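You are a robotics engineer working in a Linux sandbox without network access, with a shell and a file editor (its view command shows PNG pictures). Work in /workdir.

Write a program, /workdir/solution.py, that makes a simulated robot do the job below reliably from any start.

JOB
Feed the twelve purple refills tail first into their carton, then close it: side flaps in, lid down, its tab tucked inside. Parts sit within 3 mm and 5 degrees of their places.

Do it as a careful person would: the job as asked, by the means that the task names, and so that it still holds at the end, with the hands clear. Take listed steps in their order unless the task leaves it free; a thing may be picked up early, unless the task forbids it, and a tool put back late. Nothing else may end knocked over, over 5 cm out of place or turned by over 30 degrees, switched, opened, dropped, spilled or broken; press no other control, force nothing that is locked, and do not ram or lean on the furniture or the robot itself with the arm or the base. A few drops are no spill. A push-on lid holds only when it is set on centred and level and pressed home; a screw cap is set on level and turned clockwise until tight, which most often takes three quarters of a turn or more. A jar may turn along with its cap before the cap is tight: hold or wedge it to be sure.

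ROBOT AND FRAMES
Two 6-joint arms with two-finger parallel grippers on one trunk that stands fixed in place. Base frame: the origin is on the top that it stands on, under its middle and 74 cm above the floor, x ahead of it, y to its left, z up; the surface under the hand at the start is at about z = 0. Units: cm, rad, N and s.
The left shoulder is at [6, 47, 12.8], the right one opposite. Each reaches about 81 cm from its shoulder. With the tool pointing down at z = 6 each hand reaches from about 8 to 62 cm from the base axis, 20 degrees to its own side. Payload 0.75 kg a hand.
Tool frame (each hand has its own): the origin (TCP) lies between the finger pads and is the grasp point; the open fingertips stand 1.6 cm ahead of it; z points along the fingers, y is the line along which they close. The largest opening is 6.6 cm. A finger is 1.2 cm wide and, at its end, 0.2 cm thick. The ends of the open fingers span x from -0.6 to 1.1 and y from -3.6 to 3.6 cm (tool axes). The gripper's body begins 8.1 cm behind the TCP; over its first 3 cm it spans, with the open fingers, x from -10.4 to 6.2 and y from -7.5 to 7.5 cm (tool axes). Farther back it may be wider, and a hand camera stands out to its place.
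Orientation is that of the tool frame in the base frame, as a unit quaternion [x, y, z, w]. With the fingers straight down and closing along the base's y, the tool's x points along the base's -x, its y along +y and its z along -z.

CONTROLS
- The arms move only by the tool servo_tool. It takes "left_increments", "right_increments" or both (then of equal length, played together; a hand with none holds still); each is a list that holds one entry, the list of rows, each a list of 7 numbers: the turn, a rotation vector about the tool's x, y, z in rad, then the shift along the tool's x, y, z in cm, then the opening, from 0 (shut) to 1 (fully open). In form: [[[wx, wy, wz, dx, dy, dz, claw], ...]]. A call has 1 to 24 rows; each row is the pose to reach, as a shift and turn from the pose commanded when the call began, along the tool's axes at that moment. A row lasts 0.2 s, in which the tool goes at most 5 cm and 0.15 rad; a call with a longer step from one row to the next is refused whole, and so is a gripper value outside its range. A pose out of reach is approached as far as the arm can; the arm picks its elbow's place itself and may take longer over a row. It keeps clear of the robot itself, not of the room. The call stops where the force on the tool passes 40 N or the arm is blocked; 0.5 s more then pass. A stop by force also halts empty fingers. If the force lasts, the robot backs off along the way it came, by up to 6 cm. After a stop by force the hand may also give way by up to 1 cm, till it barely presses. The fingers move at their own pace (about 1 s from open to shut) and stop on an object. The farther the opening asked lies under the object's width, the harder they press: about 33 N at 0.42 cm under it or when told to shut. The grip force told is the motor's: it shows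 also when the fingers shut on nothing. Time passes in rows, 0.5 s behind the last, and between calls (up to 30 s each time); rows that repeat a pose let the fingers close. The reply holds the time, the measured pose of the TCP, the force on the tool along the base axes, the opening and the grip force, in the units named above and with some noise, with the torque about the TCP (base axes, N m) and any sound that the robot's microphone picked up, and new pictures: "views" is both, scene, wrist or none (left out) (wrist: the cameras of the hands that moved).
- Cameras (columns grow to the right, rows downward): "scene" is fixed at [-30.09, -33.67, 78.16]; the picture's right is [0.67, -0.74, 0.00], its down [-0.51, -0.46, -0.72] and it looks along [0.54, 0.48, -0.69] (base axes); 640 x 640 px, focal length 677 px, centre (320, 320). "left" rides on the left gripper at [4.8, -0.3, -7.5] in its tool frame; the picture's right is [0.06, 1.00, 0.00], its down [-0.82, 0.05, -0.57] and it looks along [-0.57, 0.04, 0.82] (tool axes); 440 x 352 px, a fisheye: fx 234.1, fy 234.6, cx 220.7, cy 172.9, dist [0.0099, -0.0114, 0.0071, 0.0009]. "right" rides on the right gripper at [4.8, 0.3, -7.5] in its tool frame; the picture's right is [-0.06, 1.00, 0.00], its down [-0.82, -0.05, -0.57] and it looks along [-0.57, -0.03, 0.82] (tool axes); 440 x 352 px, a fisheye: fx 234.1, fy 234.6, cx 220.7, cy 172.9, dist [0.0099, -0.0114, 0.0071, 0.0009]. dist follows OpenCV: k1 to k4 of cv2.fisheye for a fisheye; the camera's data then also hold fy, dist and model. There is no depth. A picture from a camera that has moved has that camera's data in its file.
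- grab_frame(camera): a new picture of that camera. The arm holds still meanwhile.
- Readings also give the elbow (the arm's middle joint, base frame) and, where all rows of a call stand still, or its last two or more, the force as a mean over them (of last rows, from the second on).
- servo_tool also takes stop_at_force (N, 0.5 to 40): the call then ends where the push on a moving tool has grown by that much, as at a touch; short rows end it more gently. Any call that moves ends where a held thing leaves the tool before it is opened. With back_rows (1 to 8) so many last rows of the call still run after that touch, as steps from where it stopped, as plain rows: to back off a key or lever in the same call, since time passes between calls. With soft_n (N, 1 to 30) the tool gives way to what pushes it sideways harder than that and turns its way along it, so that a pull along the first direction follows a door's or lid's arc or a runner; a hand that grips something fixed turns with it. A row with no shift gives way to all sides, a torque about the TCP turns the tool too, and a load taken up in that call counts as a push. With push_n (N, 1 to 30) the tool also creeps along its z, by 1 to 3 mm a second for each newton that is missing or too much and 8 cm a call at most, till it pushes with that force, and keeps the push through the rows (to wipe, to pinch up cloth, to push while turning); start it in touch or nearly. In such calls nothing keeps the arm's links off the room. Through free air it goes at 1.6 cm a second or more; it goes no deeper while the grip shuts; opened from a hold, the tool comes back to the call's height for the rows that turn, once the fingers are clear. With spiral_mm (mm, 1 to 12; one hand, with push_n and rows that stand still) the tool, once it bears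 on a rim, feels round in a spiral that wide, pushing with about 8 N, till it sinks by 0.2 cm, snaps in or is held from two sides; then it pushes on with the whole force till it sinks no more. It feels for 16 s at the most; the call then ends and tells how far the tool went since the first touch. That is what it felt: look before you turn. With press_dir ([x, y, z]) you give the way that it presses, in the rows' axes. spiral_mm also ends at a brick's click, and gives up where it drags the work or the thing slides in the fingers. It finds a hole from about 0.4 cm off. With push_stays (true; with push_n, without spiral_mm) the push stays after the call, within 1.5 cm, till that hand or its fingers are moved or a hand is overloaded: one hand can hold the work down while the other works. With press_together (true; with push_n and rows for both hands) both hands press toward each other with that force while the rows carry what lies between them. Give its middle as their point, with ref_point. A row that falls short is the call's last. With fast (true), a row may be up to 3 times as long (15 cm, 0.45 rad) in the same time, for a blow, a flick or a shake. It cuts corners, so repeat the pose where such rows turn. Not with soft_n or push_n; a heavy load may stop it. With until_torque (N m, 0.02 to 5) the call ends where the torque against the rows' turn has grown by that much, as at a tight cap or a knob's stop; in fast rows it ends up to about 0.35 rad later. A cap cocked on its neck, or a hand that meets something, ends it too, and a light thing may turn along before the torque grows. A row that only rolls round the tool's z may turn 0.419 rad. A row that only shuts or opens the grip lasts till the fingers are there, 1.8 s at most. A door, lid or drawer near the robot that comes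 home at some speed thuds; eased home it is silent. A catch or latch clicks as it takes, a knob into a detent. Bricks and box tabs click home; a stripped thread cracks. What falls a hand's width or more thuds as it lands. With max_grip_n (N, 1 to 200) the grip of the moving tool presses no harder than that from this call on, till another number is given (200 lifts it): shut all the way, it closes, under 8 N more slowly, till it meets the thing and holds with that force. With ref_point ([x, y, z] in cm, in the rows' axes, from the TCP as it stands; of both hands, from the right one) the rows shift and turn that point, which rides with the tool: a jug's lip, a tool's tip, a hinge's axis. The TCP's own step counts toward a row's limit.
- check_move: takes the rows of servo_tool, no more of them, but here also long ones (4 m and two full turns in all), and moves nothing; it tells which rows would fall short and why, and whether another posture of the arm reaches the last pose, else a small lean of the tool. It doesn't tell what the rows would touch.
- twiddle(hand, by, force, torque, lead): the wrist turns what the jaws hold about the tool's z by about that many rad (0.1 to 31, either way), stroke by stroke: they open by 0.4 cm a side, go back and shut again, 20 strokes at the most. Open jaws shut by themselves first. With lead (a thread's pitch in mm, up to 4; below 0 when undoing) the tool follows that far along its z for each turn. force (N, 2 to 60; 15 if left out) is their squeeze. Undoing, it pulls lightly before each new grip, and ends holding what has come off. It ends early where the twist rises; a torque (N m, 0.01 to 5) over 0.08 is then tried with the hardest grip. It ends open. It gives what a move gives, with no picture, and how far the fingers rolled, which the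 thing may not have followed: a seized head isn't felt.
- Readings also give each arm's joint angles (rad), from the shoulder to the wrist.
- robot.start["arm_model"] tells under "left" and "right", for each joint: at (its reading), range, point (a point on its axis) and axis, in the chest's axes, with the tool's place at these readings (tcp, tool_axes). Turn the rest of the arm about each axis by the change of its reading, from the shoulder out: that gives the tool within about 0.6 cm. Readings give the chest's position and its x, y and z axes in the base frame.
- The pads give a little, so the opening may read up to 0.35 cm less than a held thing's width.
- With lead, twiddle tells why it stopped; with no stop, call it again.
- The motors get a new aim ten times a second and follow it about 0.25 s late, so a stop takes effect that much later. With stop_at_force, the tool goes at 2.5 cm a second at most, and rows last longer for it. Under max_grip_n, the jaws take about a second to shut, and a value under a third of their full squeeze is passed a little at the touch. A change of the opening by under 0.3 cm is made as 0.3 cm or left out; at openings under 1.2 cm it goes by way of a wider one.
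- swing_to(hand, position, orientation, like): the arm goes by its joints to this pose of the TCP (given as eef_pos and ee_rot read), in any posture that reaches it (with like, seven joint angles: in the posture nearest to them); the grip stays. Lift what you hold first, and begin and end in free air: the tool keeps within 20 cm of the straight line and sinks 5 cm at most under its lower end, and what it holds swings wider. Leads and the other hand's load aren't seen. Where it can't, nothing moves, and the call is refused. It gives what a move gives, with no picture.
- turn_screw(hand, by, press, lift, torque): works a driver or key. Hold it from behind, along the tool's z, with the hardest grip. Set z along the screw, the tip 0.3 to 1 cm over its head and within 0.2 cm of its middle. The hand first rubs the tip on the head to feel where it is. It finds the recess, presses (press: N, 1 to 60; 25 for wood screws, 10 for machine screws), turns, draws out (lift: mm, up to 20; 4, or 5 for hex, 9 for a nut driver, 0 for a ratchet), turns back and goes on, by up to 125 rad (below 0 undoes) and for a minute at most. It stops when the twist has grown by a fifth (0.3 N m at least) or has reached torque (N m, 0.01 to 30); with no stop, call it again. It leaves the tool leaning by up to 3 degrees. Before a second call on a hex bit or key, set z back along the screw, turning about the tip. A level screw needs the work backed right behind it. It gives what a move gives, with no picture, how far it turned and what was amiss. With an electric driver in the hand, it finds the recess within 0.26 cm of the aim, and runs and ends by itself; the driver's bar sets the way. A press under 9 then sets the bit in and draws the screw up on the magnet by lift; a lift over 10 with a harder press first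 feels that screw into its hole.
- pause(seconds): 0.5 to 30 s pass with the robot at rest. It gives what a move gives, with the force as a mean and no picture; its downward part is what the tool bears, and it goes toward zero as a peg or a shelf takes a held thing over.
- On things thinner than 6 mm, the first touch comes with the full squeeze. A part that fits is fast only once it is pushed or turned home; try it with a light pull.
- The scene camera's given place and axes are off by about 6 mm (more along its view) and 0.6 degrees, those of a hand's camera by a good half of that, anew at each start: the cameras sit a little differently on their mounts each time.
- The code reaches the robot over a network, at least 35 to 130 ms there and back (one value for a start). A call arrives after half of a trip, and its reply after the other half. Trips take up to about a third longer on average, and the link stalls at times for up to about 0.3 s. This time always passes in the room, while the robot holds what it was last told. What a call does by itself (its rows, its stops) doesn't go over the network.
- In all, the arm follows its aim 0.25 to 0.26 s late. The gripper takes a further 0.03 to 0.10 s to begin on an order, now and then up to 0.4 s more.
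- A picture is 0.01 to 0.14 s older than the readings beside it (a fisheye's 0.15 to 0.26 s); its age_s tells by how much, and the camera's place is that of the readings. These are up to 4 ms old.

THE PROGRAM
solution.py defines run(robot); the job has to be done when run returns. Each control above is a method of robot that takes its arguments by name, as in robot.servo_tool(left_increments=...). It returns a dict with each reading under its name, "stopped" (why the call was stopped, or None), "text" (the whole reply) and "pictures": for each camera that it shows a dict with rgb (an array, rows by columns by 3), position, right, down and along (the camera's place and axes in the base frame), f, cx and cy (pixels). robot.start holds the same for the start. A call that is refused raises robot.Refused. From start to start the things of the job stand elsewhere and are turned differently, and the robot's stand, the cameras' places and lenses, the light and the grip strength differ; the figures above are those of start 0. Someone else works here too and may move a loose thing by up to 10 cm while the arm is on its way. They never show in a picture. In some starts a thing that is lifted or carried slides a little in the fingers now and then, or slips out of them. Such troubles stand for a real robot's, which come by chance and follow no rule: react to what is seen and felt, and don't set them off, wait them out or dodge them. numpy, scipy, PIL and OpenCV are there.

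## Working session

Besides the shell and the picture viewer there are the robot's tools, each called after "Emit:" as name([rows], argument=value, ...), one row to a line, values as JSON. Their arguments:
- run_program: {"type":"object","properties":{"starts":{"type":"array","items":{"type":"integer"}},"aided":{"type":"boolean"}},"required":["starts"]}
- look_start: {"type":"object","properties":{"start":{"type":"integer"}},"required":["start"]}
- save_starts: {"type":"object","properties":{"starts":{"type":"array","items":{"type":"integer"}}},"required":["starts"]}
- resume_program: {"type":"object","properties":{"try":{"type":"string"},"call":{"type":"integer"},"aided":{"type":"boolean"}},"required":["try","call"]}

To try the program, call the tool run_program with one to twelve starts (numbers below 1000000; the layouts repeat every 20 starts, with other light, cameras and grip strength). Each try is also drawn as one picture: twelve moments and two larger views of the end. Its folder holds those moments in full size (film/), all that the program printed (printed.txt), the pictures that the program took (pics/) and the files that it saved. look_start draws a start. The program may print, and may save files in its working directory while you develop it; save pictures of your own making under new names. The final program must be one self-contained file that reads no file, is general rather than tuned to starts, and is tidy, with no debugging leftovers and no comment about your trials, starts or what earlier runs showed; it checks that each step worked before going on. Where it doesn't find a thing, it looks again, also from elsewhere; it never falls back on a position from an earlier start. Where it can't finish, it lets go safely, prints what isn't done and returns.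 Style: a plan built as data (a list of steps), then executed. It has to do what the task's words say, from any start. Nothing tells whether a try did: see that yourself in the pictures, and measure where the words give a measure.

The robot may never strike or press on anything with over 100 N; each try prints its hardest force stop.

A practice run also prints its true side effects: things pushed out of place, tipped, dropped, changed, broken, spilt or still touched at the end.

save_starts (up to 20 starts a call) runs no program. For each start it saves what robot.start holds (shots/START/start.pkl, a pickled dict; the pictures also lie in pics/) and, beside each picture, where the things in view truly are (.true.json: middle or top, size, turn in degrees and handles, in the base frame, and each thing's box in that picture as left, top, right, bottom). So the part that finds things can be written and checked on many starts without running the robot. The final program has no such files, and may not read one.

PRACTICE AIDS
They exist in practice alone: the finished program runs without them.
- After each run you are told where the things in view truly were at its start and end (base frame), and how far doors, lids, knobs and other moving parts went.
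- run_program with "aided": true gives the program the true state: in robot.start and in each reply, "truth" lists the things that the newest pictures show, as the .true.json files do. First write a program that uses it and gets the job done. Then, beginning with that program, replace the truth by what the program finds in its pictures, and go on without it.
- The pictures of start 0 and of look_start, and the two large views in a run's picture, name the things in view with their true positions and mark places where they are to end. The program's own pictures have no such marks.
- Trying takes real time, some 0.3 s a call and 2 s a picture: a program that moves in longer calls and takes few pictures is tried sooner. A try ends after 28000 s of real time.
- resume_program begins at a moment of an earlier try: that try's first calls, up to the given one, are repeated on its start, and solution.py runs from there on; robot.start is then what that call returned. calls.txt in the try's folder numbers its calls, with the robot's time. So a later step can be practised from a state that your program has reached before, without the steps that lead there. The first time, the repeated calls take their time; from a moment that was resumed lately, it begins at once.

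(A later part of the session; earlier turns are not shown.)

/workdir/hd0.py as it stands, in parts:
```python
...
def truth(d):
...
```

```bash
cd /workdir; python3 - <<'EOF'
import json,glob,numpy as np
L=[json.loads(l) for l in open('runs/153_start7066/truth.txt')]
e=[x for x in L if x['tag']=='feed refill 12'][-1]
seen=set()
for t in e['truth']:
    if t['name'] not in seen or t['name']=='purple ink refill':
        print({k:v for k,v in t.items() if k not in('box',)}); seen.add(t['name'])
for x in L[-1]['truth']:
    if x['name'] not in seen: print(x)
EOF
cat src/f2_fill.py | sed -n 1,30p; sed -n 1,20p src/f3_comb.py
```

```text
{'name': 'purple ink refill', 'centre': [17.9, 4.3, 10.5], 'size': [18.0, 2.7, 0.4], 'yaw': 173.0, 'tilt': 87, 'foot_top_z': [1.5, 19.5]}
{'name': 'purple ink refill', 'centre': [17.3, 4.4, 10.5], 'size': [18.0, 2.7, 0.4], 'yaw': -177.0, 'tilt': 87, 'foot_top_z': [1.5, 19.5]}
{'name': 'purple ink refill', 'centre': [19.2, 4.3, 10.5], 'size': [18.0, 2.7, 0.4], 'yaw': 173.0, 'tilt': 87, 'foot_top_z': [1.5, 19.5]}
{'name': 'purple ink refill', 'centre': [18.6, 4.3, 10.5], 'size': [18.0, 2.7, 0.4], 'yaw': -175.0, 'tilt': 87, 'foot_top_z': [1.5, 19.5]}
{'name': 'purple ink refill', 'centre': [20.6, 4.2, 10.5], 'size': [18.0, 2.7, 0.4], 'yaw': 180.0, 'tilt': 88, 'foot_top_z': [1.5, 19.5]}
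{'name': 'purple ink refill', 'centre': [19.9, 4.3, 10.5], 'size': [18.0, 2.7, 0.4], 'yaw': -176.0, 'tilt': 87, 'foot_top_z': [1.5, 19.5]}
{'name': 'purple ink refill', 'centre': [18.0, 6.7, 10.5], 'size': [18.0, 2.7, 0.4], 'yaw': 174.0, 'tilt': 87, 'foot_top_z': [1.5, 19.5]}
{'name': 'purple ink refill', 'centre': [17.3, 6.8, 10.5], 'size': [18.0, 2.7, 0.4], 'yaw': -179.0, 'tilt': 87, 'foot_top_z': [1.5, 19.5]}
{'name': 'purple ink refill', 'centre': [19.2, 6.7, 10.5], 'size': [18.0, 2.7, 0.4], 'yaw': 177.0, 'tilt': 87, 'foot_top_z': [1.5, 19.5]}
{'name': 'purple ink refill', 'centre': [18.6, 6.7, 10.5], 'size': [18.0, 2.7, 0.4], 'yaw': -172.0, 'tilt': 87, 'foot_top_z': [1.5, 19.5]}
{'name': 'purple ink refill', 'centre': [20.4, 6.8, 10.5], 'size': [18.0, 2.7, 0.4], 'yaw': 179.0, 'tilt': 88, 'foot_top_z': [1.5, 19.5]}
{'name': 'purple ink refill', 'centre': [19.9, 6.8, 10.5], 'size': [18.0, 2.7, 0.4], 'yaw': -179.0, 'tilt': 88, 'foot_top_z': [1.5, 19.5]}
{'name': 'purple ink carton tuck tab', 'centre': [23.3, 5.5, 24.1], 'handles': [[23.6, 5.5, 24.6]], 'moves': 'turns', 'axis': [0.0, -1.0, 0.0], 'pivot': [23.1, 5.5, 23.5], 'now': 12.0, 'shut_open': [100.0, 0.0]}
{'name': 'purple ink carton lid', 'centre': [22.0, 5.5, 21.7], 'handles': [[23.1, 5.5, 23.3]], 'moves': 'turns', 'axis': [0.0, 1.0, 0.0], 'pivot': [20.8, 5.5, 20.1], 'now': 121.9, 'shut_open': [0.0, 150.0]}
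{'name': 'purple ink carton right flap', 'centre': [18.9, 2.3, 21.0], 'handles': [[18.7, 1.9, 21.7]], 'moves': 'turns', 'axis': [1.0, 0.0, 0.0], 'pivot': [18.7, 2.8, 20.1], 'now': 118.1, 'shut_open': [0.0, 140.0]}
{'name': 'purple ink carton left flap', 'centre': [18.9, 8.6, 21.1], 'handles': [[18.7, 8.9, 21.7]], 'moves': 'turns', 'axis': [-1.0, 0.0, 0.0], 'pivot': [18.7, 8.2, 20.1], 'now': 112.1, 'shut_open': [0.0, 140.0]}
{'name': 'purple ink refill carton', 'centre': [18.8, 5.5, 10.7], 'size': [5.4, 4.7, 18.8], 'yaw': -91.0, 'tilt': 0, 'foot_top_z': [1.3, 20.1]}
{'name': 'refill packing board', 'centre': [18.8, 5.5, 3.5], 'size': [54.0, 17.0, 6.9], 'yaw': -90.0, 'tilt': 0, 'foot_top_z': [0.0, 6.9]}
{'name': 'refill carton leaflet', 'centre': [47.2, 0.7, 13.3], 'size': [42.0, 19.3, 26.5], 'yaw': -91.0, 'tilt': 0, 'foot_top_z': [0.0, 26.5]}
# ---------------------------------------------------------------- the refills

GRASP = 19.3               # the height at which a refill is taken from its rack
CARRY = 22.8               # the height at which a refill's tail travels
ROW = 1.49                 # the y at which a tail is aimed, so that it bears lightly on the side wall
INWARD = 1.0               # degrees by which the head leans off that wall meanwhile
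BIAS = {"left": 0.01, "right": 0.16}       # by which a hand's camera puts the tail too far back


class Load:
    """A refill that hangs by its head in an arm's fingers: its tail and its axis in the tool frame."""

    def __init__(self, arm, slot, lean):
        self.arm, self.slot, self.lean = arm, slot, lean
        p, R = arm.pose()
        self.tail = R.T @ (np.array([*slot, SLOT_FOOT]) - p) * [1, 0, 1]
        self.up = unit(R[2] * [1, 0, 1])
        self.reach = (p + R @ TIP)[2] - SLOT_FOOT

    def where(self):
        p, R = self.arm.pose()
        return p + R @ self.tail, R @ self.up

    def pose(self, tail, leaning=False):
        R = (turn(np.radians([-self.arm.side * INWARD, self.lean, 0]) * leaning) @ axes([0, 0, 1], [0, 1, 0])
             @ axes(self.up, self.arm.tilted(STEEP)[1]).T)
        return np.asarray(tail, float) - R @ self.tail, R

    def bring(self, goal, within, tries, speed):
        for _ in range(tries):
# ---------------------------------------------------------------- standing the refills up

HEAD = 19.5                # the height of a standing refill's top
TIPS_AT = 0.45             # a head farther than this from over its tail has tipped
# The x of the tails, the two rows taking turns. The outer ones stand too near the wall to stay tipped.
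TAILS = [1.82, 1.52, 1.19, 0.87, 0.5, 0.19, -0.18, -0.49, -0.85, -1.16, -1.5, -1.8]


def seam_scores(camera, side, heads, tail):
    """How well a pale seam shows against the dark side wall, for each x that its head may have."""
    image = np.log(blurred(camera.rgb, 0.5).mean(2) + 6)
    down = np.linspace(0.2, 1.6, 10)
    x = heads[:, None] + (tail - heads[:, None]) * down / LENGTH
    ahead, seam, behind = (np.mean([sample(image, camera.project(np.stack(np.broadcast_arrays(
        x + dx, side * y, HEAD - down), -1))) for y in (2.25, 2.4)], axis=(0, 2)) for dx in (-0.16, 0, 0.16))
    return seam - (ahead + behind) / 2 + 0.6 * np.minimum(seam - np.percentile(seam, 5) - 0.3, 0)


def row_tails(arm):
    return np.array(TAILS[arm.side < 0::2])
```

```bash
cd /workdir; cmp solution.py final_v3.py && echo same; wc -l solution.py; ls -dt */ | head -20; ls -dt tries/* 2>/dev/null | head -12; ls -dt runs/* 2>/dev/null | head -12
```

```text
same
1141 solution.py
runs/
src/
src_old5/
src_old4/
v/
src_old3/
src_old2/
__pycache__/
src_old1/
dev/
shots/
pics/
start0/
runs/156_start8176
runs/156_start8154
runs/156_start8198
runs/156_start8023
runs/156_start8000
runs/156_start8089
runs/156_start8110
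runs/156_start8067
runs/156_start8045
runs/156_start8132
runs/155_start13
runs/155_start16
```

```bash
cd /workdir; sed -n 1,330p solution.py
```

```text
"""Feeds twelve refills into their carton and closes it.

All poses are given in the frame of the work board: its origin is on the table under the carton,
x points to the lid's hinge, y along the racks, z up. Lengths are in cm.
"""
import copy
from collections import namedtuple
from contextlib import suppress

import cv2
import numpy as np
from scipy.linalg import block_diag
from scipy.ndimage import map_coordinates
from scipy.spatial.distance import cdist
from scipy.spatial.transform import Rotation

# ---------------------------------------------------------------- geometry


def unit(v):
    return np.asarray(v, float) / np.linalg.norm(v)


def turn(rotvec):
    return cv2.Rodrigues(np.asarray(rotvec, float))[0]


def turn_of(R):
    return Rotation.from_matrix(R).as_rotvec()


def axes(z, x):
    z = unit(z)
    x = unit(np.asarray(x, float) - z * np.dot(x, z))
    return np.stack([x, np.cross(z, x), z], 1)


class Camera:
    """A pinhole or fisheye camera at position p with axes R (right, down, along)."""

    def __init__(self, picture):
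        self.rgb = picture["rgb"]
        self.p = np.array(picture["position"], float)
        self.R = axes(picture["along"], picture["right"])
        self.f = np.array([picture["f"], picture.get("fy", picture["f"])], float)
        self.c = np.array([picture["cx"], picture["cy"]], float)
        self.k = np.array(picture["dist"], float) if picture.get("model") == "fisheye" else None

    def at(self, p, R):
        other = copy.copy(self)
        other.p, other.R = p, R
        return other

    def nudged(self, step):
        return self.at(self.p + step[:3], turn(step[3:]) @ self.R)

    def _bulge(self, angle):
        return np.polyval([*self.k[::-1], 1], angle * angle)

    def project(self, points):
        q = (np.asarray(points, float) - self.p) @ self.R
        if self.k is None:
            return q[..., :2] / q[..., 2:] * self.f + self.c
        r = np.linalg.norm(q[..., :2], axis=-1, keepdims=True) + 1e-12
        angle = np.arctan2(r, q[..., 2:])
        return q[..., :2] / r * angle * self._bulge(angle) * self.f + self.c

    def rays(self, pixels):
        m = (np.asarray(pixels, float) - self.c) / self.f
        if self.k is None:
            d = np.concatenate([m, np.ones_like(m[..., :1])], -1)
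        else:
            r = np.linalg.norm(m, axis=-1, keepdims=True) + 1e-12
            angle = r
            for _ in range(5):
                angle = r / self._bulge(angle)
            d = np.concatenate([m / r * np.sin(angle), np.cos(angle)], -1)
        return d @ self.R.T / np.linalg.norm(d, axis=-1, keepdims=True)

    def normals(self, points, tangents):
        """Pixels of points on edges, the edges' normals there, and their pixels per cm."""
        uv = self.project(points)
        t = (self.project(points + 0.02 * tangents) - uv) / 0.02
        scale = np.linalg.norm(t, axis=1) + 1e-9
        return uv, np.stack([-t[:, 1], t[:, 0]], 1) / scale[:, None], scale

    def slopes(self, points, normals):
        """How far points move along their normals in the picture as the camera is nudged."""
        uv = self.project(points)
        return np.stack([((self.nudged(e * 1e-4).project(points) - uv) * normals).sum(1) / 1e-4
                         for e in np.eye(6)], 1)


def sample(image, uv):
    return map_coordinates(image, [uv[..., 1], uv[..., 0]], order=1, mode="nearest")


def blurred(image, sigma=0.7):
    return cv2.GaussianBlur(image.astype(np.float32), (0, 0), sigma)


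def warmth(rgb):
    """Red less blue: high on wood, low on the mat."""
    image = blurred(rgb)
    return image[..., 0] - image[..., 2]


def steepest_rise(image, uv, normals, reach):
    """Offset along each normal of the steepest rise of the image, and its height."""
    s = np.arange(-reach - 1, reach + 1.01, 0.5)
    profile = sample(image, uv[:, None] + s[None, :, None] * normals[:, None])
    rise, s = profile[:, 4:] - profile[:, :-4], s[2:-2]
    j = np.clip((rise * (1 - 0.3 * (s / reach) ** 2)).argmax(1), 1, len(s) - 2)
    a, b, c = (rise[np.arange(len(j)), j + i] for i in (-1, 0, 1))
    return s[j] + 0.5 * np.clip(0.5 * (a - c) / np.minimum(a - 2 * b + c, -1e-6), -1, 1), b


def robust_step(slopes, offsets, scale, stiffness, strain):
    """The step that explains the offsets, outliers aside, against a prior already off by strain."""
    step = np.zeros(slopes.shape[1])
    for _ in range(8):
        w = 1 / (1 + ((offsets - slopes @ step) / scale) ** 2)
        step = np.linalg.solve(slopes.T @ (slopes * w[:, None]) + stiffness,
                               slopes.T @ (w * offsets) - stiffness @ strain)
    return step, offsets - slopes @ step


# ---------------------------------------------------------------- the work board

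RIM, HALF_X = 20.1, 2.27                   # the carton's mouth
LENGTH = 18.0                              # of a refill
RACK, SLOT_FOOT = 6.02, 1.3                # a rack's top, and the floor of its slots
SLOTS = [(x, side * y) for y in (22.5, 18.0, 13.5) for x in (-4.0, 4.0) for side in (1, -1)]

# The mat, the carton's holder and the four racks, as pairs of opposite corners.
BLOCKS = np.array([((-8.37, -26.86, 0.829), (8.37, 26.86, 0.83)),
                   ((-3.83, -4.22, 0.83), (3.83, 4.22, 6.97))]
                  + [((x - 1.62, y - 7.21, 0.83), (x + 1.62, y + 7.21, RACK))
                     for x in (-4, 4) for y in (-18, 18)])
CARTON = [((-2.5, -2.85, 6), (2.5, 2.85, 20.2)), ((-2.1, -3.7, 20), (2.3, 3.7, 22)),
          ((2, -2.8, 20), (3.4, 2.8, 22.5)), ((3, -2.8, 21.5), (5.3, 2.8, 25))]
EDGE_NOISE = 1.5                           # px, allowing for errors that neighbours share
EDGE_BIAS = 0.48                           # px by which wood bleeds into the mat


def block_edges(step):
    """Points along all edges of the blocks, their directions and their blocks' numbers."""
    rows = []
    for i, (low, high) in enumerate(BLOCKS):
        for a in range(3):
            u, v = (a + 1) % 3, (a + 2) % 3
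            n = max(1, int((high[a] - low[a]) / step))
            for pu in (low[u], high[u]):
                for pv in (low[v], high[v]):
                    part = np.zeros((n, 7))
                    part[:, a] = low[a] + (high[a] - low[a]) * (np.arange(n) + 0.5) / n
                    part[:, u], part[:, v], part[:, 3 + a], part[:, 6] = pu, pv, 1, i
                    rows.append(part)
    rows = np.concatenate(rows)
    return rows[:, :3], rows[:, 3:6], rows[:, 6].astype(int)


EDGES = block_edges(0.6)


def first_hit(origin, rays, boxes):
    """The number of the box that each ray meets first (-1: none), and the distance."""
    d = np.where(abs(rays) < 1e-9, 1e-9, rays)[:, None, :]
    a, b = (boxes[None, :, 0] - origin) / d, (boxes[None, :, 1] - origin) / d
    near, far = np.minimum(a, b).max(-1), np.maximum(a, b).min(-1)
    t = np.where((near < far) & (near > 0), near, 1e3)
    return np.where(t.min(1) < 1e3, t.argmin(1), -1), t.min(1)


def solids(slots):
    """The blocks and all that stands on them and may hide them."""
    refills = [((x - 0.3, y - 1.45, 6), (x + 0.3, y + 1.45, 19.4)) for x, y in slots]
    return np.concatenate([BLOCKS, np.array(CARTON + refills, float)])


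def outline(camera, slots, free):
    """Edge points at which wood borders on the mat in this view, with normals toward the wood."""
    points, tangents, block = EDGES
    low, high = BLOCKS[block, 0], BLOCKS[block, 1]
    facing = ((points <= low + 1e-6) & (camera.p < low)) | ((points >= high - 1e-6) & (camera.p > high))
    uv, n, scale = camera.normals(points, tangents)
    keep = np.where(block == 0, points[:, 2] >= high[:, 2] - 1e-6, facing.sum(1) == 1)
    keep &= ((points - camera.p) @ camera.R[:, 2] > 1) & (scale > 0.6)
    keep &= ((uv > 4) & (uv < np.array(free.shape[::-1]) - 5)).all(1) & (sample(free, uv) > 0.5)
    points, uv, n, block, facing = points[keep], uv[keep], n[keep], block[keep], facing[keep]
    ahead, behind = (first_hit(camera.p, camera.rays(uv + s * n), solids(slots))[0] for s in (2.5, -2.5))
    keep = (ahead == 0) != (behind == 0)
    keep &= np.where(ahead == 0, behind, ahead) == np.where(block == 0, -1, block)
    n = n * np.where(ahead == 0, -1, 1)[:, None]
    inward = camera.rays(uv + 2 * n)
    beside = camera.p + inward * first_hit(camera.p, inward, BLOCKS)[1][:, None]
    keep &= (block == 0) | ((abs(beside - points) * facing).sum(1) < 0.01)
    return points[keep], uv[keep], n[keep]


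def contrast(image, free, uv, normals, gap):
    """Mean rise of the image across many candidate outlines at once."""
    def pick(source, q):
        return source[np.clip(q[..., 1] + 0.5, 0, source.shape[0] - 1).astype(int),
                      np.clip(q[..., 0] + 0.5, 0, source.shape[1] - 1).astype(int)]
    rise = pick(image, uv + gap * normals) - pick(image, uv - gap * normals)
    limit = 0.5 * np.ptp(np.percentile(image, [10, 90]))
    return (np.clip(rise, -limit, limit) * pick(free, uv)).mean(-1)


def aim(camera, slots, free, span):
    """Turns the camera, by up to span degrees about each axis, onto the board's outline."""
    points, uv, n = (a[::2] for a in outline(camera, slots, np.ones_like(free)))
    if len(points) < 20:
        return camera
    steps = np.radians(np.arange(-span, span + 0.01, 1.0))
    grid = np.array([(a, b, c) for a in steps for b in steps for c in steps[::2]])
    flow = np.stack([(camera.nudged(np.r_[0, 0, 0, camera.R @ e * 0.02]).project(points) - uv) / 0.02
                     for e in np.eye(3)], -1)
    score = contrast(blurred(warmth(camera.rgb), 1.5), free, uv + np.einsum("nij,gj->gni", flow, grid), n, 3)
    return camera.nudged(np.r_[0, 0, 0, camera.R @ grid[score.argmax()]])


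def fit_board(camera, slots, free, prior, stiffness):
    """The camera laid onto the outline, the share of it that matches, and how firmly it holds."""
    image = warmth(camera.rgb)
    for reach in (8, 5, 3, 2, 2, 2):
        points, uv, n = outline(camera, slots, free)
        if len(points) < 40:
            return camera, 0.0, None
        offset, rise = steepest_rise(image, uv, n, reach)
        good = rise > max(2.0, 0.25 * np.percentile(rise, 75))
        strain = np.r_[camera.p - prior.p, turn_of(camera.R @ prior.R.T)]
        slopes = camera.slopes(points[good], n[good])
        step, rest = robust_step(slopes, offset[good] - EDGE_BIAS, max(0.5, reach / 4), stiffness, strain)
        camera = camera.nudged(step)
    slopes = slopes[abs(rest) < 0.7]
    return camera, len(slopes) / len(points), slopes.T @ slopes


def find_board(camera, slots, known=None):
    """The scene camera placed in the board's frame, or None. Known is where it was placed last."""
    free = np.ones(camera.rgb.shape[:2], np.float32)
    image = blurred(warmth(camera.rgb), 2.5)
    middle = np.array([24.0, 0, 0])
    shifts = np.array([(x, y, 0) for x in np.arange(-16, 16.1) for y in np.arange(-20, 20.1)])
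    guesses = []
    for yaw in np.radians(np.arange(-30, 31, 3)):
        R = turn([0, 0, yaw])
        view = camera.at(R.T @ (camera.p - middle), R.T @ camera.R)
        points, _, n = (a[::2] for a in outline(view, slots, free))
        if len(points) > 20:
            score = contrast(image, free, view.project(points + (shifts @ R)[:, None]), n, 4)
            guesses.append((score.max(), view.at(view.p - shifts[score.argmax()] @ R, view.R)))
    views = [view for _, view in sorted(guesses, key=lambda guess: -guess[0])[:3]]
    if known is not None:
        views.append(camera.at(known.p, known.R))
    fits = [fit_board(view, slots, free, view, np.diag([0.1] * 3 + [30.0] * 3)) for view in views]
    view, match, _ = max(fits, key=lambda fit: fit[1], default=(None, 0, None))
    return view if match > 0.45 else None


def board_frame(camera, view):
    """The board's origin and axes in the base frame, from one camera placed in both frames."""
    R = camera.R @ view.R.T
    origin = camera.p - R @ view.p
    ray = unit(origin - camera.p)
    return origin - ray * origin[2] / ray[2], turn([0, 0, turn_of(R)[2]])


def colours(camera, points):
    """The picture's colours at a grid of points."""
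    uv = camera.project(points).astype(np.float32)
    return cv2.remap(blurred(camera.rgb, 0.6), uv[..., 0], uv[..., 1], cv2.INTER_LINEAR)


def swing_of(view, head, up):
    """The turn about x by which a refill hangs out of line, from its stripes; None where none shows."""
    angles = np.radians(np.arange(-15, 15.01, 0.25))
    down, across = np.meshgrid(np.arange(5, 17, 0.15), np.arange(-2.2, 2.21, 0.1), indexing="ij")
    stripes = []
    for angle in angles:
        u = turn([angle, 0, 0]) @ up
        face = np.log(colours(view, head - down[..., None] * u + across[..., None] * np.cross(u, [1, 0, 0])) + 8)
        stripes.append(abs(np.median(np.diff(face, axis=1), axis=0)).sum() / 3)
    return angles[np.argmax(stripes)] if max(stripes) > 1.4 else None


def at_rim(x, y):
    return np.stack(np.broadcast_arrays(x, y, RIM), -1)


def patch(camera, xs, ys):
    """The colour of a rectangle at the height of the rim, relative to that of the mat."""
    here, mat = (np.median(colours(camera, at_rim(np.linspace(*x, 8)[:, None], np.linspace(*y, 8))), axis=(0, 1))
                 for x, y in ((xs, ys), ((-0.5, 0.5), (4.8, 5.5))))
    return (here + 1) / (mat + 1)


def lid_angle(camera):
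    """How far the lid stands open, in degrees. Seen from above, a raised lid widens from its hinge."""
    if patch(camera, (-1, 1.8), (-0.8, 1.3)).mean() < 1.9:
        return 90.0
    x = np.arange(-1.5, 2.1, 0.06)
    start, slope = (a.reshape(-1, 1) for a in np.meshgrid(np.arange(1.3, 3.2, 0.02), np.arange(-0.1, 0.6, 0.005)))
    y = start + slope * (HALF_X - x)
    width = widening = 0
    for side in (1, -1):
        inner, outer = (np.sqrt(colours(camera, at_rim(x, side * (y + gap)))) for gap in (-0.06, 0.06))
        best = np.linalg.norm((outer - inner).mean(1), axis=-1).argmax()
        width, widening = width + start[best, 0], widening + slope[best, 0]
    return np.degrees(np.arctan2(widening * (camera.p[2] - RIM), width + widening * (HALF_X - camera.p[0])))


def crease_shows(camera):
    """Whether, seen from over the open lid, the tab's white outside shows next to the lid's grey inside."""
    grid = at_rim(np.arange(2.9, 4.9, 0.05)[:, None], np.linspace(-1.9, 1.9, 30)) + [0, 0, 4.5]
    blue = np.median(colours(camera, grid)[..., 2], axis=1) + 1
    return (np.minimum(blue[5:-2], blue[7:]) / blue[:-7]).max() > 1.17


def flap_shows(camera, side):
    """Whether, seen from above, plain card lies beside the mouth where the bluish mat should show."""
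    red, _, blue = patch(camera, (0.6, 1.4), (3.25 * side, 3.5 * side))
    return red > max(1.0, 1.14 * blue)

# ---------------------------------------------------------------- the arms

OPENING = 6.6
# A finger's outline as its hand's camera sees it, wide open, in the tool frame.
```

```bash
cd /workdir; sed -n 330,760p solution.py
```

```text
# A finger's outline as its hand's camera sees it, wide open, in the tool frame.
FINGER = np.array([[1.852, 5.299, -3.171], [0.858, 3.332, 1.637], [-0.105, 3.286, 1.532], [-2.067, 3.772, -4.5]])
TIP = np.array([-0.1, 0, 1.55])            # the lowest corner of the shut fingers
POSTURE = [0.8, -0.4, 0, 2.0, 0.5, 0.9, 2.3]
DEAD_BAND = np.array([4, 8, 5.5, 3.5, 3.5, 3.5]) * 1e-3   # rad that a joint trails its aim by friction
SAG = 1.0                                  # by which a hand hangs under its aim


class Trouble(Exception):
    """A step could not be done."""


class Dropped(Trouble):
    """The refill has left the fingers."""


def fit_fingers(given, brightness):
    """A hand camera laid onto the outline of its open fingers, and the share of the worse one that matches."""
    points, tangents = [], []
    for side in (1, -1):
        corners = FINGER * [1, side, 1]
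        for i, (first, last, count) in enumerate([(0.05, 0.92, 14), (0.25, 0.75, 5), (0.04, 0.95, 24)]):
            edge = corners[i + 1] - corners[i]
            points += [corners[i] + t * edge for t in np.linspace(first, last, count)]
            tangents += [side * unit(edge)] * count
    points, tangents = np.array(points), np.array(tangents)
    stiffness = np.diag(1 / np.array([0.9, 0.9, 1.2, 0.0105, 0.0105, 0.0105]) ** 2)
    strain = np.zeros(6)
    for reach in (20, 12, 6, 3, 2):
        camera = given.nudged(strain)
        uv, n, _ = camera.normals(points, tangents)
        offset, rise = steepest_rise(np.sqrt(brightness), uv, n, reach)
        good = rise > 0.3 * np.median(rise)
        step, rest = robust_step(camera.slopes(points[good], n[good]), offset[good],
                                 max(0.5, reach / 5), stiffness, strain)
        strain = strain + step
    good[good] = abs(rest) < 0.7
    return given.nudged(strain), good.reshape(2, -1).mean(1).min()


def past_fingers(mount, width):
    """1 where a hand's camera sees past its own fingers, else 0."""
    height, breadth = mount.rgb.shape[:2]
    free = np.ones((height, breadth), np.uint8)
    for side, far in ((1, breadth + 50), (-1, -50)):
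        a, b, c, d = (FINGER - [0, (OPENING - width) / 2, 0]) * [1, side, 1]
        uv = mount.project([a, (a + b) / 2, b, c, d, d + 0.45 * (d - c)])
        corners = np.vstack([[far, uv[0, 1] - 12], uv[0] - [0, 10], uv[1:],
                             [uv[-1, 0], height + 50], [far, height + 50]])
        cv2.fillPoly(free, [np.round(corners).astype(np.int32)], 0)
    return cv2.erode(free, np.ones((9, 9), np.uint8)).astype(np.float32)


class Offsets:
    """How far a hand truly is from its readings (a shift and a turn, base frame).

    This is a smooth function of the hand's pose, learnt from all its pictures as a Gaussian
    process. The board may drift meanwhile; its age counts how far it may have done so.
    """

    SPREAD = np.diag(np.array([1.2, 1.2, 1.2, 0.05, 0.05, 0.05]) ** 2)
    DRIFT = np.diag(np.array([0.01, 0.01, 0, 0, 0, 0.0002]) ** 2)

    def __init__(self):
        self.seen, self.firmness, self.pull = np.zeros((0, 13)), [], []
        self.weights, self.gain = np.zeros(0), np.zeros((0, 0))

    @staticmethod
    def key(p, R, age):
        return np.r_[p / 40, R.ravel() / 1.8, age][None]

    def kernel(self, a, b):
        d = cdist(a[:, :12], b[:, :12])
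        smooth = 1 + np.exp(-d * d / 2) + 0.003 * np.exp(-3 * d)
        return np.kron(smooth, self.SPREAD) + np.kron(np.minimum.outer(a[:, 12], b[:, 12]), self.DRIFT)

    def mean(self, key):
        return self.kernel(key, self.seen) @ self.weights

    def doubt(self, key):
        k = self.kernel(key, self.seen)
        return self.kernel(key, key) - k @ self.gain @ k.T

    def learn(self, key, offset, firmness):
        """Takes in the offset that a picture gave when weighed against what was known."""
        self.pull.append(firmness @ offset + np.linalg.solve(self.doubt(key), offset - self.mean(key)))
        self.firmness.append(firmness)
        self.seen = np.vstack([self.seen, key])
        firm = block_diag(*self.firmness)
        inverse = np.linalg.inv(np.eye(len(firm)) + firm @ self.kernel(self.seen, self.seen))
        self.weights, self.gain = inverse @ np.concatenate(self.pull), inverse @ firm


class Arm:
    """One arm, steered in the board's frame. Its camera tells how far the readings are off."""

    def __init__(self, cell, name):
        self.cell, self.name = cell, name
        self.side = 1 if name == "left" else -1
        start = cell.robot.start
        self.model = {key: np.array(value) for key, value in start["arm_model"][name].items()}
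        camera, (p, R) = Camera(start["pictures"][name]), self.reading()
        self.given = self.mount = camera.at(R.T @ (camera.p - p), R.T @ camera.R)
        self.brightest = blurred(camera.rgb).mean(2)
        self.offsets = Offsets()
        self.aim, self.slack, self.opening = self.reading(), np.zeros(6), OPENING
        self.load = None

    def reading(self):
        state = self.cell.state
        return (np.array(state[self.name + "_eef_pos"], float),
                Rotation.from_quat(state[self.name + "_ee_rot"]).as_matrix())

    def width(self):
        return self.cell.state[self.name + "_grip_width"]

    def joints(self):
        return np.array(self.cell.state[self.name + "_joint angles"], float)

    def pose(self):
        """Where the tool truly is on the board."""
        p, R = self.reading()
        offset = self.offsets.mean(Offsets.key(p, R, self.cell.age))
        return self.cell.axes.T @ (p + offset[:3] - self.cell.origin), self.cell.axes.T @ turn(offset[3:]) @ R

    def as_read(self, p, R):
        """What the readings are where the tool truly is at this pose on the board."""
        true = read = self.cell.origin + self.cell.axes @ p, self.cell.axes @ R
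        for _ in range(3):
            offset = self.offsets.mean(Offsets.key(*read, self.cell.age))
            read = true[0] - offset[:3], turn(-offset[3:]) @ true[1]
        return read

    def tilted(self, tilt, roll=0.0):
        """Fingers closing along x, leaning by tilt toward this arm, their ends swung to +x by roll."""
        s, c = np.sin(np.radians(tilt)), np.cos(np.radians(tilt))
        return turn([0, -np.radians(roll), 0]) @ axes([0, -self.side * s, -c], [0, -self.side * c, s])

    def jacobian(self, joints):
        model, R, t, lines = self.model, np.eye(3), np.zeros(3), []
        for axis, point, angle in zip(model["axis"], model["point"], joints - model["at"]):
            lines.append((R @ axis, R @ point + t))
            step = turn(axis * angle)
            t, R = t + R @ (point - step @ point), R @ step
        tcp = R @ model["tcp"] + t
        return np.array([np.r_[np.cross(a, tcp - o), a] for a, o in lines if a.any()]).T

    def aims(self, start, way, speed, least=1):
        """Aims that lead the tool from start (as read) along the way, each joint's friction allowed for."""
        joints = self.joints()
        driven = self.model["axis"].any(1)
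        p, R = start
        lead, lead_turn, slack = self.aim[0] - p, self.aim[1] @ R.T, self.slack
        for goal, goal_R in (self.as_read(*pose) for pose in way):
            step = np.r_[goal - p, turn_of(goal_R @ R.T)]
            count = max(least, int(max(np.linalg.norm(step[:3]) / speed, np.linalg.norm(step[3:]) / 0.1)) + 1)
            for _ in range(count):
                p, R = p + step[:3] / count, turn(step[3:] / count) @ R
                J = self.jacobian(joints)
                change = np.linalg.lstsq(J, step / count, rcond=1e-4)[0]
                joints[driven] += change
                slack = np.where(abs(change) * count > 0.001, DEAD_BAND * np.sign(change), slack)
                extra = J @ (slack - self.slack)
                yield p + lead + extra[:3], turn(extra[3:]) @ lead_turn @ R, slack

    def play(self, aims, openings=None):
        """Sends the aims, with an opening in cm for each; False where card sliding off a finger cut that short."""
        steps = list(zip(aims, openings or [self.opening] * len(aims)))
        for i in range(0, len(steps), 24):
            p0, R0 = self.aim
            part = steps[i:i + 24]
            rows = [np.r_[turn_of(R0.T @ R), R0.T @ (p - p0), width / OPENING].tolist() for (p, R, _), width in part]
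            stopped = self.cell.call("servo_tool", **{self.name + "_increments": [rows]})["stopped"]
            (p, R, self.slack), self.opening = part[-1]
            self.aim = self.reading() if stopped else (p, R)
            if stopped:
                if "held thing" not in stopped:
                    raise Trouble(stopped)
                if self.load is not None:
                    raise Dropped("the refill has slipped out")
                arm = self.cell.arms["left" if "left hand" in stopped else "right"]
                arm.aim = arm.reading()
                arm.sink(-SAG)
                return False
        return True

    def move(self, *way, speed=2.5, opening=None):
        """Goes through the poses (position, axes) at speed cm a row."""
        if opening is not None:
            self.opening = opening
        aims = list(self.aims(self.reading(), way, speed))
        if not self.play(aims + aims[-1:]):
            self.move(way[-1], speed=speed)

    def glide(self, pose, opening):
        """Goes slowly to the pose, the opening in step."""
        aims = list(self.aims(self.reading(), [pose], 1.0, 14))
        openings = np.linspace(self.opening, opening, len(aims) + 1)[1:].tolist()
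        if not self.play(aims + aims[-1:], openings + [opening]):
            self.move(pose, speed=0.5)

    def miss(self, pose):
        """How far the tool is from the pose, in cm, a turn counted at 15 cm from it."""
        p, R = self.pose()
        return max(np.linalg.norm(p - pose[0]), 15 * np.linalg.norm(turn_of(pose[1] @ R.T)))

    def settle(self, pose, within=0.12, tries=3):
        for _ in range(tries):
            if self.miss(pose) < within:
                break
            self.move(pose, speed=1.5)

    def relax(self):
        """Takes the strain off the joints, so that the tool stays put."""
        slack = np.clip(self.slack, -0.2 * DEAD_BAND, 0.2 * DEAD_BAND)
        step = self.jacobian(self.joints()) @ (slack - self.slack)
        self.play([(self.aim[0] + step[:3], turn(step[3:]) @ self.aim[1], slack)])

    def creep(self, point, goal):
        """Edges a point of the tool frame to an x and y by shoulder and elbow, which slip least."""
        for _ in range(16):
            p, R = self.pose()
            gap = goal - (p + R @ point)[:2]
            if abs(gap).max() < 0.07:
                break
            J = self.jacobian(self.joints())[:, [0, 2]]
            motion = self.cell.axes.T @ (J[:3] + np.cross(J[3:].T, self.reading()[1] @ point).T)
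            change = np.linalg.solve(motion[:2], gap)
            change = np.where(abs(change) > 0.001, np.clip(change, -0.003, 0.003), 0)
            slack = self.slack.copy()
            slack[[0, 2]] = np.where(change, DEAD_BAND[[0, 2]] * np.sign(change), slack[[0, 2]])
            step = J @ (change + 0.3 * (slack - self.slack)[[0, 2]])
            self.play([(self.aim[0] + step[:3], turn(step[3:]) @ self.aim[1], slack)] * 2)

    def sink(self, depth):
        self.play([(self.aim[0] - [0, 0, depth], self.aim[1], self.slack)] * 2)

    def grip(self, opening, rows=4):
        self.opening = opening
        self.play([(*self.aim, self.slack)] * rows)

    def swing(self, pose):
        p, R = self.as_read(*pose)
        self.cell.call("swing_to", hand=self.name, position=p.tolist(), like=POSTURE,
                       orientation=Rotation.from_matrix(R).as_quat().tolist())
        self.cell.call("pause", seconds=1)
        self.aim, self.slack = (p, R), np.zeros(6)

    def calibrate(self):
        """Finds how the camera sits on the hand. Only the fingers stay dark in all pictures."""
        self.brightest = np.maximum(self.brightest, blurred(self.camera().rgb).mean(2))
        self.mount, match = fit_fingers(self.given, self.brightest)
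        if match < 0.7:
            raise Trouble(f"the {self.name} hand's camera does not make out its fingers")

    def camera(self):
        """A new picture, placed on the board by the readings."""
        p, R = self.pose()
        return Camera(self.cell.picture(self.name)).at(p + R @ self.mount.p, R @ self.mount.R)

    def locate(self, noise=EDGE_NOISE):
        """Corrects the readings by a picture of the board; returns the camera, or None."""
        cell, guess = self.cell, self.camera()
        p, R = self.reading()
        key, free = Offsets.key(p, R, cell.age), past_fingers(self.mount, self.width())
        to_nudge = np.kron(np.eye(2), cell.axes.T)
        to_nudge[:3, 3:] = cell.axes.T @ np.cross(np.eye(3), R @ self.mount.p).T
        doubt = to_nudge @ self.offsets.doubt(key) @ to_nudge.T
        span = min(9, int(np.degrees(3 * np.sqrt(doubt.diagonal()[3:].max()))))
        start = aim(guess, cell.slots, free, span) if span > 1 else guess
        camera, match, firmness = fit_board(start, cell.slots, free, guess, noise ** 2 * np.linalg.inv(doubt))
        if match < 0.6:
            return None
        true_R = cell.axes @ camera.R @ self.mount.R.T
        offset = np.r_[cell.origin + cell.axes @ camera.p - true_R @ self.mount.p - p, turn_of(true_R @ R.T)]
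        self.offsets.learn(key, offset, to_nudge.T @ firmness @ to_nudge / noise ** 2)
        cell.age += 1
        return camera

    def look(self):
        """Like locate, for places where the hand must not go on unless it has seen the board."""
        camera = self.locate() or self.locate()
        if camera is None:
            raise Trouble(f"the {self.name} hand's camera does not find the board")
        return camera


class Cell:
    """The robot, its newest readings and what is known of the board."""

    def __init__(self, robot):
        self.robot, self.state = robot, dict(robot.start)
        self.origin, self.axes, self.view = np.zeros(3), np.eye(3), None
        self.slots, self.age = list(SLOTS), 0
        self.arms = {name: Arm(self, name) for name in ("left", "right")}

    def call(self, control, **arguments):
        reply = getattr(self.robot, control)(**arguments)
        self.state.update(reply)
        return reply

    def picture(self, camera):
        return self.call("grab_frame", camera=camera)["pictures"][camera]

    def survey(self):
        """A new scene picture placed in the board's frame, which follows the board where that has moved."""
        camera, known = Camera(self.picture("scene")), self.view
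        view = find_board(camera, self.slots, known)
        if view is None:
            return known and camera.at(known.p, known.R)
        ends = np.array([[0, 22, 6], [0, -22, 6]])
        moved = known is not None and abs(view.project(ends) - known.project(ends)).max() > 2.5
        if known is None or moved:
            self.view, (self.origin, self.axes) = view, board_frame(camera, view)
        if moved:
            self.age += 2500
            raise Trouble("the board has moved")
        return view


# ---------------------------------------------------------------- getting ready

STEEP, FLAT = 40, 68       # degrees by which the fingers lean from straight down


def steep(arm, x, y, z):
    """A pose with y counted toward the arm's own side."""
    return np.array([x, y * arm.side, z], float), arm.tilted(STEEP)


def park(arm):
    arm.move(steep(arm, 0, 25, 29), opening=OPENING)


def find_work(cell, attempt):
    if cell.survey() is None:
        for arm in cell.arms.values():
            arm.move((np.array([30 - 6 * attempt, arm.side * (26 + 6 * attempt), 36]), arm.pose()[1]))
        raise Trouble("the board is not in view")


def take_posture(cell, attempt):
    """Brings each hand over its own racks, in the posture in which it works."""
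    for arm in cell.arms.values():
        p, R = arm.pose()
        arm.move((np.array([8, arm.side * max(22, abs(p[1])), 33]), R))
    for arm in cell.arms.values():
        view = steep(arm, 0, 20 - 3 * attempt, 30 + attempt)
        arm.swing(view)
        arm.calibrate()
        arm.locate()
        arm.settle(view, 0.3)
        arm.look()
    for arm in cell.arms.values():
        park(arm)


def learn_offsets(cell, attempt, hand):
    """Looks at the board from where the hand will let a refill go, and from where it will hold one up."""
    arm = cell.arms[hand]
    arm.move(steep(arm, 0, 10, 29), steep(arm, -1, -1, 27))
    arm.look()
    arm.move(steep(arm, -1, -1, 38.5))
    arm.look()
    park(arm)


# ---------------------------------------------------------------- the refills

GRASP = 18.0               # the height at which a refill is taken from its rack
CARRY = 22.8               # the height at which a refill's tail travels
LEAN = 2.1                 # degrees by which a refill is set down leaning toward the hinge
# Where a tail is tried at the mouth: how far in front of the planned x, and how far out in its row.
ENTRIES = [(0, 0.6), (0.3, 0.6), (0.6, 0.6), (0.15, 0.8), (0.45, 0.8), (0.9, 0.6), (-0.2, 0.6), (1.2, 0.8)]


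class Load:
    """A refill that hangs by its head in an arm's fingers: its tail and its axis in the tool frame."""

    def __init__(self, arm, slot):
        self.arm, self.slot = arm, slot
        p, R = arm.pose()
        self.tail = R.T @ (np.array([*slot, SLOT_FOOT]) - p) * [1, 0, 1]
        self.up = unit(R[2] * [1, 0, 1])

    def where(self):
        p, R = self.arm.pose()
        return p + R @ self.tail, R @ self.up

    def pose(self, tail, lean=0.0):
        R = turn([0, np.radians(lean), 0]) @ axes([0, 0, 1], [0, 1, 0]) @ axes(self.up, self.arm.tilted(STEEP)[1]).T
        return np.asarray(tail, float) - R @ self.tail, R

    def bring(self, goal, within, tries, speed, lean=0.0):
        for _ in range(tries):
            tail, up = self.where()
            if (abs(tail - goal) < within).all() and abs(up[:2] - [np.radians(lean), 0]).max() < 0.011:
                break
            self.arm.move(self.pose(goal, lean), speed=speed)

    def inspect(self, view):
        """Checks in a scene picture that the refill is there and hangs as it was taken."""
        tail, up = self.where()
        angle = swing_of(view, tail + LENGTH * up, up)
        if angle is None and self.arm.width() < 0.08:
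            raise Dropped("the fingers hold no refill")
        if angle is not None and abs(angle) > np.radians(3.5):
            swung = turn(self.arm.pose()[1][0] * [0, angle, 0])
            self.tail, self.up = swung @ self.tail, swung @ self.up
            raise Trouble("the refill has swung in the fingers")


def pick(arm):
    """Draws the outermost refill on the arm's side out of its rack."""
    slot = next((slot for slot in arm.cell.slots if slot[1] * arm.side > 0), None)
    if slot is None:
        raise Trouble("no refill is left in the racks on this side")
    x, y = slot[0], abs(slot[1])
    over, head = steep(arm, x, y + 0.6, 22.3), steep(arm, x, y + 0.6, GRASP)
    arm.move(steep(arm, x, y, 26), over, opening=2.6)
    arm.cell.survey()
    arm.look()
    arm.settle(over, 0.3, 1)
    arm.move(head, speed=1.2)
    arm.settle(head, 0.15, 2)
    arm.look()
    arm.grip(0, 5)
    arm.load = Load(arm, slot)
    arm.cell.slots.remove(slot)
    p, R = arm.pose()
    arm.move((p + [0, 0, 6], R), speed=1.2)
```

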